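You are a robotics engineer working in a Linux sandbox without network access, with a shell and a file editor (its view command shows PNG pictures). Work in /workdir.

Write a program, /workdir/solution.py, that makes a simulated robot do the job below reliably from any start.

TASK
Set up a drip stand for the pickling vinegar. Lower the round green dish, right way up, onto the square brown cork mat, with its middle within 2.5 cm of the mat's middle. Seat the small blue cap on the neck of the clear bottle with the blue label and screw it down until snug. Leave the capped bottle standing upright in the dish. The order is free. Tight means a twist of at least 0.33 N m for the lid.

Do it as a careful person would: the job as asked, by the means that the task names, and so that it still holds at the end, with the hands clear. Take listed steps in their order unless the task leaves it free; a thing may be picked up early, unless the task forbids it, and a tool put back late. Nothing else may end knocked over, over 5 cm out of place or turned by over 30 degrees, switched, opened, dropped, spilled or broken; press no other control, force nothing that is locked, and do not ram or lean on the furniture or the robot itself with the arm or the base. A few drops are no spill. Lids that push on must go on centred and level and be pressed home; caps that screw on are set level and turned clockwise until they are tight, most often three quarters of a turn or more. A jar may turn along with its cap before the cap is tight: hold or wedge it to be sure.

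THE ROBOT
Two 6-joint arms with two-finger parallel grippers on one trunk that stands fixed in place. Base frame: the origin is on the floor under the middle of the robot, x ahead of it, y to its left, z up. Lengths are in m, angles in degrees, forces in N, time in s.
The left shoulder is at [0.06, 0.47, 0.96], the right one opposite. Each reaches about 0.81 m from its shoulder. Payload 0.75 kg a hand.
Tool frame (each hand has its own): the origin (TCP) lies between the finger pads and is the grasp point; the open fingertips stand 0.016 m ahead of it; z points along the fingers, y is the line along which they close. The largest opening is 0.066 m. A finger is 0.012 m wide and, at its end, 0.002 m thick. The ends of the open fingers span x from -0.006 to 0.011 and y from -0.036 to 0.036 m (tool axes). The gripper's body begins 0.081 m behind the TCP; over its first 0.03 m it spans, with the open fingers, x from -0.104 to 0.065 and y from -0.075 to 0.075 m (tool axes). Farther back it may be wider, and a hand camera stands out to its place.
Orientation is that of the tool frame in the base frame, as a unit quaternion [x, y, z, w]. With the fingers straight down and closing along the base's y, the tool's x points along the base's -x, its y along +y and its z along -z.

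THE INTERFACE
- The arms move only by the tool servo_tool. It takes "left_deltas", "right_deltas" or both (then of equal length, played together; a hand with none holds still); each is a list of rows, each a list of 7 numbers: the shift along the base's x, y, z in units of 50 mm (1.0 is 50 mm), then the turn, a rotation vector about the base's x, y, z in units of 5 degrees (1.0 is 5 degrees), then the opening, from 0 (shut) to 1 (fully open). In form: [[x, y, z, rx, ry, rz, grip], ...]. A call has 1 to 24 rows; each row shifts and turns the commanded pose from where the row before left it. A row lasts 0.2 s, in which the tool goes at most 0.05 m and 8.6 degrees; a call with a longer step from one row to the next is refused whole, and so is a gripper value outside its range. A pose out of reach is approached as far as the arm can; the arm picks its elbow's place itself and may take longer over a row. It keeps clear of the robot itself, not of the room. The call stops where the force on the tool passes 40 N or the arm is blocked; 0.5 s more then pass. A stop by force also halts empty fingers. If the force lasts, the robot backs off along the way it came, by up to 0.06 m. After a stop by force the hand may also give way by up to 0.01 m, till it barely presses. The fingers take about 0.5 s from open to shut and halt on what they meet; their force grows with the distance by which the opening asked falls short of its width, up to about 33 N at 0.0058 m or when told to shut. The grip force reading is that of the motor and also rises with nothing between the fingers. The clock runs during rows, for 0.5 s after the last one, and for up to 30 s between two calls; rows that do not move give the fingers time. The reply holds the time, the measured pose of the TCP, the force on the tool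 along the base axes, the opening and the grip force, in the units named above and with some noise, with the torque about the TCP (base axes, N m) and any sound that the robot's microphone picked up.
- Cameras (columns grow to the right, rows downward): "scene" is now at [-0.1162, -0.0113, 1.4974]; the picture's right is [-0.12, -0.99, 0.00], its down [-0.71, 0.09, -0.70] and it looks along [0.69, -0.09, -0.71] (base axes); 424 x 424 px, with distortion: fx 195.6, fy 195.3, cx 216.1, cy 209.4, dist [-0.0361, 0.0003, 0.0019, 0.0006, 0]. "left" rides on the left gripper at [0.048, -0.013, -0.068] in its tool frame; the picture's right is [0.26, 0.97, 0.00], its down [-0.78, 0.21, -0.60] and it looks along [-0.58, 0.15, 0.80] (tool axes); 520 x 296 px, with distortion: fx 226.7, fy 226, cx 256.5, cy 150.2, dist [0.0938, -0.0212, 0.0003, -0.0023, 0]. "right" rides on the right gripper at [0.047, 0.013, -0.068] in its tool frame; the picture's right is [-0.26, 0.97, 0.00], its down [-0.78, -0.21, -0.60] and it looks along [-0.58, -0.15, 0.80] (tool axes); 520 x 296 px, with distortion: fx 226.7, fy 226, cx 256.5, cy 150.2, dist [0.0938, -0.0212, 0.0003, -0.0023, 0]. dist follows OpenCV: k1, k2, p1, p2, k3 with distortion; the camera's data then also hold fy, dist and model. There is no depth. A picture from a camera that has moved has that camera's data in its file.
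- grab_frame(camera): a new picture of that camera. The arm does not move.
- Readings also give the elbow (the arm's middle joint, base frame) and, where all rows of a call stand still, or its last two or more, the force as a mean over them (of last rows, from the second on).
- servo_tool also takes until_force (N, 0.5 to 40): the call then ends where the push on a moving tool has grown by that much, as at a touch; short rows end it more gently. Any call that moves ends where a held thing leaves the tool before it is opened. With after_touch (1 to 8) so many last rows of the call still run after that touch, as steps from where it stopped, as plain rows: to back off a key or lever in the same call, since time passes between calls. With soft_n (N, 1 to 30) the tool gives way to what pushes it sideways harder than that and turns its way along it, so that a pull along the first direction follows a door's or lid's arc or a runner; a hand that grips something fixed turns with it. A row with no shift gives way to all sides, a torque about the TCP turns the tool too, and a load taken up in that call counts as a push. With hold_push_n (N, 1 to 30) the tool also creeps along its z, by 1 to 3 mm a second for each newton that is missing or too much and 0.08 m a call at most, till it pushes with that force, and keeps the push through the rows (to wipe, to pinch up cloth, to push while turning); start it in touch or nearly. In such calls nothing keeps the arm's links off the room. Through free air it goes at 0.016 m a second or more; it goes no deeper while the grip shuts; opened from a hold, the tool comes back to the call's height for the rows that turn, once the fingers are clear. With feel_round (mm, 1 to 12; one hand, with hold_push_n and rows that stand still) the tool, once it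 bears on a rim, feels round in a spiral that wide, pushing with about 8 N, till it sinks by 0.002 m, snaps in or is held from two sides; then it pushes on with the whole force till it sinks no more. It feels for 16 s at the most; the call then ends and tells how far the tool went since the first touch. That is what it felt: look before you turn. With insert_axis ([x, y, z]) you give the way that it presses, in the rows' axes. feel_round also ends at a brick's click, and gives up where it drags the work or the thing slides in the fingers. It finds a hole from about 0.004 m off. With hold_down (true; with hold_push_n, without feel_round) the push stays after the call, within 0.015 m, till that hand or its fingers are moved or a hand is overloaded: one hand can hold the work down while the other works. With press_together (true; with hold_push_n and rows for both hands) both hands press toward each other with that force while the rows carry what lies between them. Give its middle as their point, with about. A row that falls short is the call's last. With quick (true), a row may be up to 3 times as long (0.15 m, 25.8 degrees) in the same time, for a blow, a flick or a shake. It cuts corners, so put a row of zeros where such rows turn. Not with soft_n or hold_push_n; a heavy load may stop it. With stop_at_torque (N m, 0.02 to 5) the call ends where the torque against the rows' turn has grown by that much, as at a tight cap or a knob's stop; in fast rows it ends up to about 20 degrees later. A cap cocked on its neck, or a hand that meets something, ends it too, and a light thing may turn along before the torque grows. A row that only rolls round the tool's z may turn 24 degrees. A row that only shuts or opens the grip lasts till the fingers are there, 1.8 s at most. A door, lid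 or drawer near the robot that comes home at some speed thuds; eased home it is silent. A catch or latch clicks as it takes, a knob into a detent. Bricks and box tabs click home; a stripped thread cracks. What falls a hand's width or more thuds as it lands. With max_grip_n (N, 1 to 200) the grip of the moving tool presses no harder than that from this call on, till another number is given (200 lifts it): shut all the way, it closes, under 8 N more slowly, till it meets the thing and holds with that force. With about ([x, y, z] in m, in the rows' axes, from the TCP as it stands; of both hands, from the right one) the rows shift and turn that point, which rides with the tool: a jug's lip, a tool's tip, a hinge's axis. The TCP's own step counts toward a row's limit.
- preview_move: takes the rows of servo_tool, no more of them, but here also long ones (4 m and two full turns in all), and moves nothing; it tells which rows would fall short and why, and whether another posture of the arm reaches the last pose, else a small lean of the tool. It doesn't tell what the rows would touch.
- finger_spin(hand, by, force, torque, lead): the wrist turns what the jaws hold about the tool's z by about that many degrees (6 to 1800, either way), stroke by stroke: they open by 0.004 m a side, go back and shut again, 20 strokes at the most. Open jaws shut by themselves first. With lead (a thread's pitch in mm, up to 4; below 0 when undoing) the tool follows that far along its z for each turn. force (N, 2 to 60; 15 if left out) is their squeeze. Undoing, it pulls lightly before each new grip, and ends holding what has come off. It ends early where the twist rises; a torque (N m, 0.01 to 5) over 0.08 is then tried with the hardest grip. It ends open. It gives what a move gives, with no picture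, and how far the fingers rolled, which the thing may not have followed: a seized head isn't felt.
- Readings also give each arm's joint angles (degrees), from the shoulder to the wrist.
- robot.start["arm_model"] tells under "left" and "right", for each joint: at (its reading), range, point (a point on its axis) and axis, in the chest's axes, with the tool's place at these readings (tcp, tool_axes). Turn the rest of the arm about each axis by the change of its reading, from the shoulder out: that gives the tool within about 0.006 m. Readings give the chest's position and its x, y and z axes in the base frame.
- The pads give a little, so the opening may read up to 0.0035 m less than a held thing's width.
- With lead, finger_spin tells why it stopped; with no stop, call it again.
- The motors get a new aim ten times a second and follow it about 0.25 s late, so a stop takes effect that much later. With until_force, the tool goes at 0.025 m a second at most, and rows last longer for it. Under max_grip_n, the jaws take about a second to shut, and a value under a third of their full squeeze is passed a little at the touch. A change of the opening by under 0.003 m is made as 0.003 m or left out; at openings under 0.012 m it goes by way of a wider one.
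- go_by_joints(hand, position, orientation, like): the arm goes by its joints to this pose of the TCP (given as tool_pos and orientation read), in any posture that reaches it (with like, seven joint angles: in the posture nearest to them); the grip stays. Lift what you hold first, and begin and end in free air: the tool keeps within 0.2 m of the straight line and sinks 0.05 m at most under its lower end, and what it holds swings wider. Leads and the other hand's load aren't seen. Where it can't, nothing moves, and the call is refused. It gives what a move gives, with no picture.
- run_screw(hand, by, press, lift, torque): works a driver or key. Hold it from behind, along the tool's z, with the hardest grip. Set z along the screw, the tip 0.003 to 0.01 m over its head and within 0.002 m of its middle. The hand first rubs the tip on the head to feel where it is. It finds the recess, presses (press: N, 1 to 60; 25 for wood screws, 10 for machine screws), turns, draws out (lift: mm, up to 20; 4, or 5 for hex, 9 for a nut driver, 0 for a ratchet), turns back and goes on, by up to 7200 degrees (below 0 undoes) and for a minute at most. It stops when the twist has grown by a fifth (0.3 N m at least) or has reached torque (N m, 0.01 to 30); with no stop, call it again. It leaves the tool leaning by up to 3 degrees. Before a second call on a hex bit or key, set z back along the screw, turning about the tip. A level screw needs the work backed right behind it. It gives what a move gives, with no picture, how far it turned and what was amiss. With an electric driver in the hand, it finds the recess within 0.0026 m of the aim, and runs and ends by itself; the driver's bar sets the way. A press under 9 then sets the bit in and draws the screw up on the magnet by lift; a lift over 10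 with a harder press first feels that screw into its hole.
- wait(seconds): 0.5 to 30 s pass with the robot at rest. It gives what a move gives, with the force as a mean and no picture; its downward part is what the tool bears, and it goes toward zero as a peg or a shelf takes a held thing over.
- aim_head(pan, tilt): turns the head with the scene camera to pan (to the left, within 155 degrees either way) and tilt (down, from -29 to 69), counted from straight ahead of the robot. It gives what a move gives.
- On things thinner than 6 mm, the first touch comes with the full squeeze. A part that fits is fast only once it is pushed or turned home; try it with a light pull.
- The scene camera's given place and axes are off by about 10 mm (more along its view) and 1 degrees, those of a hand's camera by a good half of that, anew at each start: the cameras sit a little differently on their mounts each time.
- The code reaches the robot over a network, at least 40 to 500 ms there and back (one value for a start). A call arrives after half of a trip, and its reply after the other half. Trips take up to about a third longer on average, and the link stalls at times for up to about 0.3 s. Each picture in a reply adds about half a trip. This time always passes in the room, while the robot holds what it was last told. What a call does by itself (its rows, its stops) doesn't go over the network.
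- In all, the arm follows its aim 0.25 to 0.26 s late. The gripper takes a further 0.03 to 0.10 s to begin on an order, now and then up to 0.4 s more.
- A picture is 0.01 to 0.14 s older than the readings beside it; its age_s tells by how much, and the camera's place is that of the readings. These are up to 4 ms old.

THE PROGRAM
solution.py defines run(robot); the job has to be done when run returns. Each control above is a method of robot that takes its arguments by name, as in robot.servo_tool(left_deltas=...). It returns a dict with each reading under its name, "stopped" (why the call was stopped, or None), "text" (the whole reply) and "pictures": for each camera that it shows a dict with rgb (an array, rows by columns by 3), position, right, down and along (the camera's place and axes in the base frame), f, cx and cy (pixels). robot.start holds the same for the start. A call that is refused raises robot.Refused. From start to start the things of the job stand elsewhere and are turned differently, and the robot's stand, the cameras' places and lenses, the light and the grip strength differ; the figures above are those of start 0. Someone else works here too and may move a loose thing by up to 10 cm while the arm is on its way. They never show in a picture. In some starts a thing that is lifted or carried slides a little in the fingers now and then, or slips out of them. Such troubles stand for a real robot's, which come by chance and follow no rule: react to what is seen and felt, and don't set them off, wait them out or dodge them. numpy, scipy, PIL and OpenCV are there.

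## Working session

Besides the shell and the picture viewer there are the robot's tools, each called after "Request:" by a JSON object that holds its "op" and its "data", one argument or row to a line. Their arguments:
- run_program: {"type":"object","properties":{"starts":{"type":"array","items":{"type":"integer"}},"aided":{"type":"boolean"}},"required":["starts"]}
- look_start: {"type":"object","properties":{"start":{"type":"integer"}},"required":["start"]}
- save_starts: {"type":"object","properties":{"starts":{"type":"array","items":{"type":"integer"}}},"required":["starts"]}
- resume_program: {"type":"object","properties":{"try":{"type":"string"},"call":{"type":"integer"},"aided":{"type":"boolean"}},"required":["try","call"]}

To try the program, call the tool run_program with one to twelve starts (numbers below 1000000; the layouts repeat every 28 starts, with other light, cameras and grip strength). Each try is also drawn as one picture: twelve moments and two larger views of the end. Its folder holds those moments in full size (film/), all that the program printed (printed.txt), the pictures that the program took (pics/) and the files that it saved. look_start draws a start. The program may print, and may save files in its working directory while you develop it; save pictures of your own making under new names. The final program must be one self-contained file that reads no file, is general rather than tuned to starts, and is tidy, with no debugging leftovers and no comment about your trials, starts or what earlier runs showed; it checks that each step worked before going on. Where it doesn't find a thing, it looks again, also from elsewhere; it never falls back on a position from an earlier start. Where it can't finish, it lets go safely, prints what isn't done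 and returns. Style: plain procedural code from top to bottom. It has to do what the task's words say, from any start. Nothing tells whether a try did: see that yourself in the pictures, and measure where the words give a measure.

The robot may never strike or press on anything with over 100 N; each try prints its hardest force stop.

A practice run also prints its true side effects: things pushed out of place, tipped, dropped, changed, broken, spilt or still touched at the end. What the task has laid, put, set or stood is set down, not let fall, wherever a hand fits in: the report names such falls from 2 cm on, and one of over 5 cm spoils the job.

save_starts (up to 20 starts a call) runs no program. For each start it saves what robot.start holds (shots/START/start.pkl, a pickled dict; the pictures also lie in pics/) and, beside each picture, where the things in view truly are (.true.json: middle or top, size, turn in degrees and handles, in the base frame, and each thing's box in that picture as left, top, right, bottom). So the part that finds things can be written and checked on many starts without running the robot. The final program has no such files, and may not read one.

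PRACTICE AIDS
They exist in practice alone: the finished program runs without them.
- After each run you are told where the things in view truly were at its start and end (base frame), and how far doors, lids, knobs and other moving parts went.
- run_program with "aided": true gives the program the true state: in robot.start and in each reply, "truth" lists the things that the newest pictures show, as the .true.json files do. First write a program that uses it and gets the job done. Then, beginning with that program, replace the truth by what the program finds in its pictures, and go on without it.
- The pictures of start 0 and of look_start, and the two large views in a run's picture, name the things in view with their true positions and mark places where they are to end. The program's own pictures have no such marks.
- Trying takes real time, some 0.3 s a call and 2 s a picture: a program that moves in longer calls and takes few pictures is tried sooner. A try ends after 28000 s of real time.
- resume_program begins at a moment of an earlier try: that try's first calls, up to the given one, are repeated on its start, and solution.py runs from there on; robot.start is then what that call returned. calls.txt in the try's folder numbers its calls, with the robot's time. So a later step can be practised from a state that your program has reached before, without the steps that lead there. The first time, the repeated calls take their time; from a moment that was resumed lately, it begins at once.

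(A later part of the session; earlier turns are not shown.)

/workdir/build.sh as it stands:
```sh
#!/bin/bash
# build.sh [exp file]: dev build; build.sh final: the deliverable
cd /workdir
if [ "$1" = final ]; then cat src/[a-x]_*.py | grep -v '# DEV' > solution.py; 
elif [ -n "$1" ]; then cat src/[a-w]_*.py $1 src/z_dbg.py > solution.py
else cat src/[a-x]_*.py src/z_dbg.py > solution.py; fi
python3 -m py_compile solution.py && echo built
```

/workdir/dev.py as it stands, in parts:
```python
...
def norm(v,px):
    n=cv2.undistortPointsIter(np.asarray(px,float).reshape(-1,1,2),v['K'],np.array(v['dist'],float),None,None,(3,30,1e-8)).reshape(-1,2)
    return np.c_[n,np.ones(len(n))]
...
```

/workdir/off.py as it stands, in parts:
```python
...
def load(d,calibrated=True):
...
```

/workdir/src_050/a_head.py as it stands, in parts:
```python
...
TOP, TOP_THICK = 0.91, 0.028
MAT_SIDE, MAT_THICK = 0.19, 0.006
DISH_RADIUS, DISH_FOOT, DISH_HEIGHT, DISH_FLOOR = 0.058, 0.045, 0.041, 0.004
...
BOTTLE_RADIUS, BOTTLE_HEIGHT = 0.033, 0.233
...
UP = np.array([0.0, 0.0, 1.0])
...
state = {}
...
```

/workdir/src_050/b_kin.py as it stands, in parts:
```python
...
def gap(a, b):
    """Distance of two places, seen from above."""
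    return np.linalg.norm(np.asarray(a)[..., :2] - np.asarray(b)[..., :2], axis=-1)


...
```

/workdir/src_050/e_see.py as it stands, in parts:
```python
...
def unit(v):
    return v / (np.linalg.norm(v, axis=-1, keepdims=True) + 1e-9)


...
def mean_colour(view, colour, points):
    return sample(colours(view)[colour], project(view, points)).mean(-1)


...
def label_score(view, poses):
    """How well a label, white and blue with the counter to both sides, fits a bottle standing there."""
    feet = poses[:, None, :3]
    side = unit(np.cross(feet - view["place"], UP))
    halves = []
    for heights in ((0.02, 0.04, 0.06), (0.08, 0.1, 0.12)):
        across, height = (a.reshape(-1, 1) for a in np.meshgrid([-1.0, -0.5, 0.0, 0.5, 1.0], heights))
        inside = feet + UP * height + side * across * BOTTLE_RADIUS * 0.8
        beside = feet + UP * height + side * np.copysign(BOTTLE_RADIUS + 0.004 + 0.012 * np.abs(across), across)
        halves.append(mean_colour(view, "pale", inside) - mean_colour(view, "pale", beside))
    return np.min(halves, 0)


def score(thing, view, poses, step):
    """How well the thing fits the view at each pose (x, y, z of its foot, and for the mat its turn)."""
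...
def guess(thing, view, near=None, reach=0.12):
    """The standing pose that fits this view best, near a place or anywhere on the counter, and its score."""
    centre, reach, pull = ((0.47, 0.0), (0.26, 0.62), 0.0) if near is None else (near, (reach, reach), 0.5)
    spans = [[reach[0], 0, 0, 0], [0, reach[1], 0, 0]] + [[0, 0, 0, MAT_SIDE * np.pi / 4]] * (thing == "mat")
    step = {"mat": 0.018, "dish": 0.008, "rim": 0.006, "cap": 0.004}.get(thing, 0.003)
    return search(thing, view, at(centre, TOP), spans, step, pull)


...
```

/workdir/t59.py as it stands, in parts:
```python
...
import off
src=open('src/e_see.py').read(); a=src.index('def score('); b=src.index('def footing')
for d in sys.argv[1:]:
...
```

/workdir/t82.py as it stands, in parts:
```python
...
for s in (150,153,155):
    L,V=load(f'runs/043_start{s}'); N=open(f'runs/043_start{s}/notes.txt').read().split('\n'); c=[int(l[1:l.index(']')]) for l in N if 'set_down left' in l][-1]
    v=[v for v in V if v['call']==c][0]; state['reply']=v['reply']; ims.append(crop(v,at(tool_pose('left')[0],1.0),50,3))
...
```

View /workdir/v169.png

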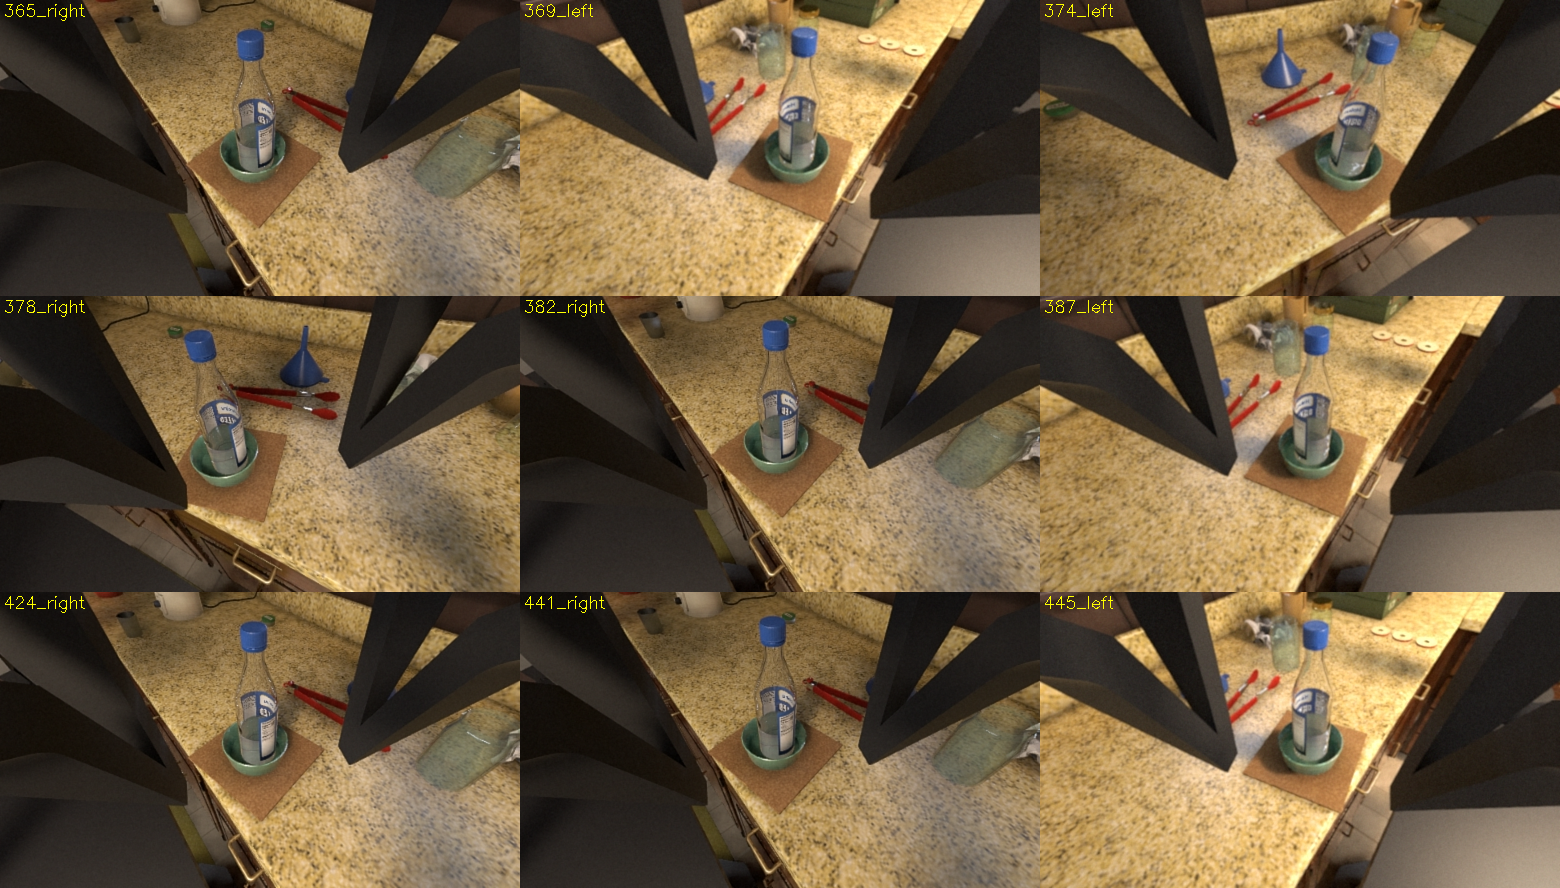

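```bash
cd /workdir; cat > t70.py <<'E'
exec(open('off.py').read())
import sys
rows=[]
for d in sorted(glob.glob('runs/*/log.pkl')):
    d=os.path.dirname(d)
    if not os.path.exists(d+'/state.pkl') or int(os.path.basename(d)[:3])<25: continue
    p=open(d+'/printed.txt').read()
    if 'Done: the capped' not in p: continue
    rows.append(d)
print(len(rows)); print([os.path.basename(r) for r in rows])
E
python3 t70.py; cat src/z_dbg.py; grep -n "def as_view" -A22 src/*.py | cut -d- -f3- | head -40; cat runs/050_start169/pics/369_left.json | head -c 900
```

```text
64
['028_start15', '028_start20', '028_start22', '028_start23', '029_start108', '029_start110', '029_start111', '029_start112', '029_start113', '031_start114', '031_start115', '031_start116', '031_start119', '031_start120', '031_start121', '031_start124', '031_start128', '031_start136', '031_start137', '033_start122', '033_start123', '033_start125', '033_start126', '033_start127', '033_start129', '033_start130', '033_start131', '033_start132', '033_start133', '033_start134', '033_start135', '034_start16', '034_start5', '034_start7', '035_start5', '035_start7', '036_start11', '036_start16', '036_start2', '036_start20', '036_start9', '038_start140', '038_start146', '038_start147', '038_start148', '042_start138', '042_start139', '042_start140', '042_start145', '042_start146', '042_start147', '042_start148', '042_start149', '043_start150', '043_start151', '043_start153', '043_start154', '043_start155', '043_start156', '043_start157', '043_start158', '043_start159', '043_start160', '043_start176']


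# ---- development wrapper
import pickle, traceback
LOG = []
class Spy:
    def __init__(self, robot):
        self.robot = robot; self.start = robot.start; self.Refused = robot.Refused
        LOG.append(('start', {}, robot.start))
    def __getattr__(self, name):
        def f(**kw):
            r = getattr(self.robot, name)(**kw); LOG.append((name, kw, r)); return r
        return f
def odd(r):
    return [l for l in r['text'].split('\n') if not l.startswith(('left_', 'right_', 't:', 'chest', 'head', 'left joints', 'right joints'))]
_out = []
def note(*a):
    _out.append(f"[{len(LOG)-1}] " + ' '.join(str(np.round(x, 4)) if isinstance(x, (np.ndarray, float)) else str(x) for x in a))
def truth(name, fresh=True):
    r = call('grab_frame', camera='scene') if fresh else LOG[-1][2]
    for o in r.get('truth', []):
        if o['name'] == name and 'centre' in o and not (name == 'lid' and max(o.get('size', [0])) > 0.05):
            return o
_run = run
def run(robot):
    np.set_printoptions(suppress=True, linewidth=200)
    try:
        _run(Spy(robot))
    except Exception:
        note(traceback.format_exc()); print(traceback.format_exc())
    finally:
        open('notes.txt', 'w').write('\n'.join(_out) + '\n')
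        pickle.dump(LOG, open('log.pkl', 'wb'))
        pickle.dump({k: v for k, v in state.items() if k != 'robot'}, open('state.pkl', 'wb'))
VERBOSE = False

NAME={'cap':'lid','dish':'nut dish','rim':'nut dish','mat':'cork trivet','open bottle':'condiment bottle','capped bottle':'condiment bottle','head':'condiment bottle','ring':'condiment bottle'}
def _last(name):
    for o in LOG[-1][2].get('truth') or []:
        if o['name'] == name and 'centre' in o and not (name == 'lid' and max(o.get('size', [0])) > 0.05): return o
_see = see
def see(thing, view, *a, **k):
    p = _see(thing, view, *a, **k); o = _last(NAME[thing])
    note('see', thing, view['camera'], None if p is None else p[:3], 'fit %.2f' % state['fit'],
         *(('err', np.round((p[:2] - o['centre'][:2]) * 1000, 1), 'tilt', o['tilt'], 'foot', o['foot_top_z'][0]) if o and p is not None else ('true', o['centre']) if o else ()))
    return p
_search = search
def search(*a, **k):
    r = _search(*a, **k); state['fit'] = r[1]; return r
_aan = aim_at_neck
def aim_at_neck(bottle, depth):
    n = _aan(bottle, depth); c = _last('lid'); b = _last('condiment bottle'); state['aim'] = n
    note('miss', np.round((n - rim_of_cap(depth)) * 1000, 1), 'depth %.1f' % (depth * 1000), *(('true', np.round((np.array(b['centre']) - c['centre'])[:2] * 1000), c['centre'][2], c['tilt']) if c and b else ()))
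    return n
_lc = lower_cap
def lower_cap(aim, depth):
    d = _lc(aim, depth); w = heading('left', aim); A = np.array([w, np.cross(UP, w)])
    note('PECK r %.3f' % gap(aim, SHOULDER['left']), 'off', np.round(A @ (aim - state['aim']) * 1000, 1), 'at', np.round(A @ (rim_of_cap(depth) - state['aim']) * 1000, 1), 'sank %.1f' % (d * 1000), state['reply']['left_ft_force'])
    return d
_cw = choose_workplace
def choose_workplace(*a):
    w = _cw(*a); note('PLAN edge', state['edge'], 'W', w, gap(w, SHOULDER['left']), gap(w, SHOULDER['right'])); return w
def _traced(name):
    f = globals()[name]
    def g(*a, **k):
        note('>', name, *[x for x in a if isinstance(x, str)])
        try: r = f(*a, **k)
        except Setback as e: note('!! SETBACK in', name, e); raise
        if name in ('grasp',): note('   width', width(a[0]), state['reply'][a[0] + '_grasp_force'])
        return r
    globals()[name] = g
for _n in 'calibrate take_bottle carry take_cap park_cap seat_cap tighten_cap regrip take_dish carry_dish stand_bottle let_go put_cap_on turn_over retake_capped_bottle grasp set_down'.split(): _traced(_n)
_call = call
def call(control, **arguments):
    r = _call(control, **arguments)
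    if r.get('stopped') or (control != 'grab_frame' and any(w in r['text'] for w in ('out of reach', 'sound', 'short'))): note('   STOP', (r['stopped'] or '')[:110], ' '.join(odd(r))[:160])
    return r

def tnote(turned, rise):
    if turned < 200 and turned > 0: return
    extra = ()
    if state['robot'].start.get('truth'):
        call('grab_frame', camera='left'); c = _last('lid'); b = _last('condiment bottle')
        if c and b: extra = ('rel', (b['yaw'] - c['yaw']) % 360, 'byaw', b['yaw'], 'tilt', b['tilt'], c['tilt'], 'z', c['centre'][2], b['centre'][2])
    note('turn', turned, 'tw %.2f rise %.2f' % (twist(), rise), 'z %.4f' % tool_pose('left')[0][2], width('left'), width('right'), *extra)

_ws = watch_slide
def watch_slide(hand):
    h = state['held'][hand]
    try: _ws(hand)
    finally:
        o = _last(NAME[h['thing']])
        note('   slide', h['thing'], '%.1f fit %.2f' % (h['slide'] * 1000, state['fit']), 'rise %.0f' % ((tool_pose(hand)[0][2] - h['stand'][0][2]) * 1000), *(('true', round((o['centre'][2]) * 1000), o['tilt']) if o else ()))
src/d_calib.py:18:def as_view(camera, picture):
    axes = Rotation.from_matrix(np.column_stack([picture["right"], picture["down"], picture["along"]])).as_matrix()
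    place, joints = np.array(picture["position"]), None
    if camera in HANDS:
        tool_place, tool = read_pose(camera)
        place, joints = tool_place + tool @ CAMERA_ON_HAND[camera], read_joints(camera)
    view = {"camera": camera, "rgb": np.ascontiguousarray(picture["rgb"]), "given": (place, axes), "joints": joints,
            "focal": np.array([picture["f"], picture.get("fy", picture["f"])]),
            "centre": np.array([picture["cx"], picture["cy"]]),
            "dist": np.array(picture.get("dist", np.zeros(5)), float)}
    view["place"], view["axes"] = modelled_pose(view)
    return view


def look(camera):
    return as_view(camera, call("grab_frame", camera=camera)["pictures"][camera])


def project(view, points):
    """Pixels (column, row) of points; far outside the picture for those it cannot show."""
    local = (points - view["place"]) @ view["axes"]
    depth = np.maximum(local[..., 2], 1e-6)
    x, y = local[..., 0] / depth, local[..., 1] / depth
{"position": [0.212, 0.2286, 1.2716], "right": [0.8032, 0.5937, -0.0504], "down": [0.4602, -0.5644, 0.6854], "along": [0.3784, -0.5736, -0.7265], "f": 226.7, "cx": 256.5, "cy": 150.2, "fy": 226.0, "dist": [0.0938, -0.0212, 0.0003, -0.0023, 0], "model": "radial", "age_s": 0.082}
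```

```bash
cd /workdir; cat > t70.py <<'E'
exec(open('off.py').read())
from multiprocessing import Pool
def parts(view,pose):
    poses=np.r_[pose[:3],0][None]
    feet = poses[:, None, :3]; side = unit(np.cross(feet - view["place"], UP)); out=[]
    for heights in ((0.02, 0.04, 0.06), (0.08, 0.1, 0.12)):
        across, height = (a.reshape(-1, 1) for a in np.meshgrid([-1.0, -0.5, 0.0, 0.5, 1.0], heights))
        inside = feet + UP * height + side * across * BOTTLE_RADIUS * 0.8
        beside = feet + UP * height + side * np.copysign(BOTTLE_RADIUS + 0.004 + 0.012 * np.abs(across), across)
        out+=[mean_colour(view,'pale',inside)[0],mean_colour(view,'pale',beside)[0]]
    return score('head',view,poses,0.0003)[0],out
def one(d):
    L,views=load(d); s=pickle.load(open(d+'/state.pkl','rb')); state['seen']=s['seen']
    k=[i for i,v in enumerate(views) if v['camera']=='scene'][-1]
    res=[]
    for v in views[k:]:
        p,f=guess('capped bottle',v,s['seen']['capped bottle'],0.03)
        h,o=parts(v,p)
        res.append(f"{os.path.basename(d):13s} {v['camera']:5s} fit {f:.2f} head {h:.2f} low {o[0]:.2f}-{o[1]:.2f} up {o[2]:.2f}-{o[3]:.2f}")
    return res
if __name__=='__main__':
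    rows=[]
    for d in sorted(glob.glob('runs/*/log.pkl')):
        d=os.path.dirname(d)
        if os.path.exists(d+'/state.pkl') and int(os.path.basename(d)[:3])>=31 and 'Done: the capped' in open(d+'/printed.txt').read(): rows.append(d)
    with Pool(4) as P:
        R=P.map(one,rows)
    for r in R:
        if len(r)>1: print('\n'.join(r[:4]), '' if len(r)<5 else f'... {len(r)}')
    print('scene only:',len([r for r in R if len(r)==1]), sorted(r[0].split()[3] for r in R if len(r)==1))
E
time python3 t70.py
```

```text
multiprocessing.pool.RemoteTraceback: 
"""
Traceback (most recent call last):
  File "/workdir/t70.py", line 17, in one
    p,f=guess('capped bottle',v,s['seen']['capped bottle'],0.03)
                                ~~~~~~~~~^^^^^^^^^^^^^^^^^
KeyError: 'capped bottle'
"""

The above exception was the direct cause of the following exception:

Traceback (most recent call last):
  File "/workdir/t70.py", line 27, in <module>
    R=P.map(one,rows)
KeyError: 'capped bottle'

real	0m5.161s
user	0m4.670s
sys	0m1.942s
```

```bash
cd /workdir; python3 - <<'E'
s=open('t70.py').read()
s=s.replace("    k=[i for","    if 'capped bottle' not in s['seen'] or 'dish' not in s['seen'] or gap(s['seen']['capped bottle'],s['seen']['dish'])>0.035: return []\n    k=[i for")
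open('t70.py','w').write(s)
E
time python3 t70.py
```

```text
031_start124  scene fit 0.31 head 0.27 low 0.84-0.41 up 0.84-0.31
031_start124  right fit 0.54 head 0.61 low 0.67-0.34 up 0.74-0.15 
031_start137  scene fit 0.30 head 0.20 low 0.84-0.61 up 0.74-0.40
031_start137  right fit 0.65 head 0.70 low 0.78-0.30 up 0.58-0.06 
033_start123  scene fit 0.39 head 0.30 low 0.89-0.47 up 0.82-0.31
033_start123  right fit 0.71 head 0.68 low 0.92-0.39 up 0.57-0.04 
033_start125  scene fit 0.44 head 0.29 low 0.92-0.49 up 0.78-0.25
033_start125  right fit 0.64 head 0.58 low 0.88-0.42 up 0.53-0.06 
033_start126  scene fit 0.35 head 0.24 low 0.77-0.39 up 0.84-0.36
033_start126  right fit 0.55 head 0.48 low 0.67-0.35 up 0.62-0.10 
033_start127  scene fit 0.33 head 0.17 low 0.91-0.37 up 0.64-0.11
033_start127  right fit 0.70 head 0.56 low 0.89-0.38 up 0.60-0.09 
033_start131  scene fit 0.43 head 0.34 low 0.84-0.37 up 0.83-0.32
033_start131  right fit 0.50 head 0.61 low 0.66-0.36 up 0.73-0.13 
033_start132  scene fit 0.45 head 0.31 low 0.85-0.32 up 0.67-0.32
033_start132  right fit 0.55 head 0.64 low 0.70-0.37 up 0.72-0.15 
038_start146  scene fit 0.40 head 0.19 low 0.78-0.30 up 0.72-0.35
038_start146  right fit 0.72 head 0.56 low 0.88-0.37 up 0.64-0.13 
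042_start138  scene fit 0.42 head 0.30 low 0.84-0.46 up 0.89-0.28
042_start138  right fit 0.42 head 0.64 low 0.65-0.43 up 0.76-0.14
042_start138  left  fit 0.59 head 0.64 low 0.90-0.48 up 0.70-0.25 
042_start145  scene fit 0.46 head 0.29 low 0.89-0.40 up 0.73-0.24
042_start145  left  fit 0.54 head 0.47 low 0.88-0.52 up 0.65-0.28 
042_start146  scene fit 0.40 head 0.20 low 0.78-0.31 up 0.69-0.37
042_start146  right fit 0.72 head 0.56 low 0.87-0.36 up 0.67-0.09 
042_start147  scene fit 0.43 head 0.31 low 0.94-0.54 up 0.80-0.46
042_start147  right fit 0.64 head 0.60 low 0.90-0.41 up 0.53-0.08 
043_start151  scene fit 0.33 head 0.26 low 0.91-0.50 up 0.67-0.41
043_start151  right fit 0.63 head 0.63 low 0.93-0.41 up 0.55-0.12 
043_start153  scene fit 0.44 head 0.37 low 0.89-0.36 up 0.77-0.21
043_start153  right fit 0.66 head 0.68 low 0.87-0.41 up 0.56-0.09 
043_start154  scene fit 0.35 head 0.19 low 0.81-0.48 up 0.84-0.35
043_start154  right fit 0.66 head 0.47 low 0.76-0.31 up 0.68-0.08 
043_start159  scene fit 0.40 head 0.34 low 0.77-0.34 up 0.78-0.23
043_start159  right fit 0.44 head 0.58 low 0.65-0.38 up 0.69-0.12
043_start159  left  fit 0.54 head 0.58 low 0.89-0.50 up 0.70-0.19 
scene only: 28 ['0.35', '0.35', '0.44', '0.47', '0.49', '0.50', '0.50', '0.50', '0.51', '0.52', '0.53', '0.53', '0.54', '0.55', '0.57', '0.57', '0.60', '0.60', '0.61', '0.62', '0.63', '0.65', '0.67', '0.68', '0.68', '0.69', '0.69', '0.71']
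real	0m3.354s
user	0m5.220s
sys	0m0.987s
```

```bash
cd /workdir; python3 - <<'E'
p='src/e_see.py'; s=open(p).read()
old='''        halves.append(mean_colour(view, "pale", inside) - mean_colour(view, "pale", beside))
    return np.min(halves, 0)
'''
new='''        halves.append(mean_colour(view, "pale", inside) - mean_colour(view, "pale", beside))
    # On the dish's floor only the upper half has the counter beside it.
    return np.where(poses[:, 2] > TOP + MAT_THICK + DISH_FLOOR / 2, halves[1], np.min(halves, 0))
'''
assert s.count(old)==1; open(p,'w').write(s.replace(old,new))
E
python3 t70.py | grep -v ' scene fit' | cut -c1-60 | awk '{printf "%s | ", $0; if (NR%3==0) print ""}'
cat > t71.py <<'E'
exec(open('off.py').read())
from multiprocessing import Pool
def one(d):
    L,views=load(d); s=pickle.load(open(d+'/state.pkl','rb')); state['seen']=dict(s['seen'])
    if 'capped bottle' not in s['seen'] or 'dish' not in s['seen'] or gap(s['seen']['capped bottle'],s['seen']['dish'])>0.035: return None
    notes=open(d+'/notes.txt').read().split('\n')
    k=[int(l[1:l.index(']')]) for l in notes if '> stand_bottle' in l]
    if not k: return None
    # every picture from before the bottle is taken up for the dish: the dish's final place is empty in them
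    t=[int(l[1:l.index(']')]) for l in notes if '> take_bottle left' in l and int(l[1:l.index(']')])>=k[0]]
    if not t: return None
    dish=s['seen']['dish']; best={'scene':-1,'hand':-1}
    g=np.stack(np.meshgrid(np.arange(-.044,.045,.002),np.arange(-.044,.045,.002)),-1).reshape(-1,2)
    g=g[np.linalg.norm(g,axis=1)<0.045]; poses=np.c_[g+dish[:2],np.full(len(g),TOP+MAT_THICK+DISH_FLOOR),np.zeros(len(g))]
    for v in views:
        if v['call']<=t[0] and (v['camera']=='scene' or v['place'][2]>1.22):
            f=score('capped bottle',v,poses,0.001).max(); c='scene' if v['camera']=='scene' else 'hand'
            best[c]=max(best[c],f)
    return os.path.basename(d),round(best['scene'],2),round(best['hand'],2)
if __name__=='__main__':
    rows=[os.path.dirname(d) for d in sorted(glob.glob('runs/*/log.pkl'))]
    rows=[d for d in rows if os.path.exists(d+'/state.pkl') and int(os.path.basename(d)[:3])>=31 and 'Done: the capped' in open(d+'/printed.txt').read()]
    with Pool(4) as P: R=[r for r in P.map(one,rows) if r]
    print(len(R)); print('scene',[(r[0],float(r[1])) for r in sorted(R,key=lambda r:-r[1])[:5]]); print('hand',[(r[0],float(r[2])) for r in sorted(R,key=lambda r:-r[2])[:5]])
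E
echo; python3 t71.py
```

```text
031_start124  right fit 0.80 head 0.62 low 0.67-0.34 up 0.74 | 031_start137  right fit 0.72 head 0.72 low 0.76-0.32 up 0.58 | 033_start123  right fit 0.75 head 0.61 low 0.89-0.39 up 0.63 | 
033_start125  right fit 0.73 head 0.53 low 0.86-0.44 up 0.64 | 033_start126  right fit 0.75 head 0.48 low 0.67-0.35 up 0.62 | 033_start127  right fit 0.80 head 0.59 low 0.85-0.43 up 0.71 | 
033_start131  right fit 0.83 head 0.62 low 0.65-0.37 up 0.74 | 033_start132  right fit 0.80 head 0.63 low 0.70-0.37 up 0.72 | 038_start146  right fit 0.77 head 0.53 low 0.85-0.36 up 0.68 | 
042_start138  right fit 0.83 head 0.66 low 0.64-0.44 up 0.76 | 042_start138  left  fit 0.63 head 0.59 low 0.88-0.48 up 0.70 | 042_start145  left  fit 0.58 head 0.49 low 0.89-0.51 up 0.63 | 
042_start146  right fit 0.82 head 0.56 low 0.84-0.36 up 0.69 | 042_start147  right fit 0.64 head 0.60 low 0.90-0.41 up 0.53 | 043_start151  right fit 0.63 head 0.63 low 0.93-0.41 up 0.55 | 
043_start153  right fit 0.69 head 0.51 low 0.85-0.42 up 0.64 | 043_start154  right fit 0.81 head 0.47 low 0.76-0.31 up 0.69 | 043_start159  right fit 0.79 head 0.68 low 0.62-0.39 up 0.70 | 
043_start159  left  fit 0.68 head 0.59 low 0.89-0.52 up 0.71 | scene only: 28 ['0.35', '0.35', '0.44', '0.47', '0.49', '0.5 | 
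45
scene [('043_start160', 0.3400000035762787), ('042_start146', 0.33000001311302185), ('043_start158', 0.33000001311302185), ('042_start145', 0.3199999928474426), ('043_start151', 0.3199999928474426)]
hand [('042_start145', 0.3700000047683716), ('031_start137', 0.33000001311302185), ('033_start133', 0.3199999928474426), ('043_start150', 0.30000001192092896), ('033_start122', 0.28999999165534973)]
```

```bash
cd /workdir; ./build.sh final; python3 lint.py | head -2; diff solution.py final_050.py; cp solution.py final_051.py; rm -rf src_051; cp -r src src_051
```

```text
built
lines 1265 long []
unused {'run'}
543,544c543
<     # On the dish's floor only the upper half has the counter beside it.
<     return np.where(poses[:, 2] > TOP + MAT_THICK + DISH_FLOOR / 2, halves[1], np.min(halves, 0))
---
>     return np.min(halves, 0)
```

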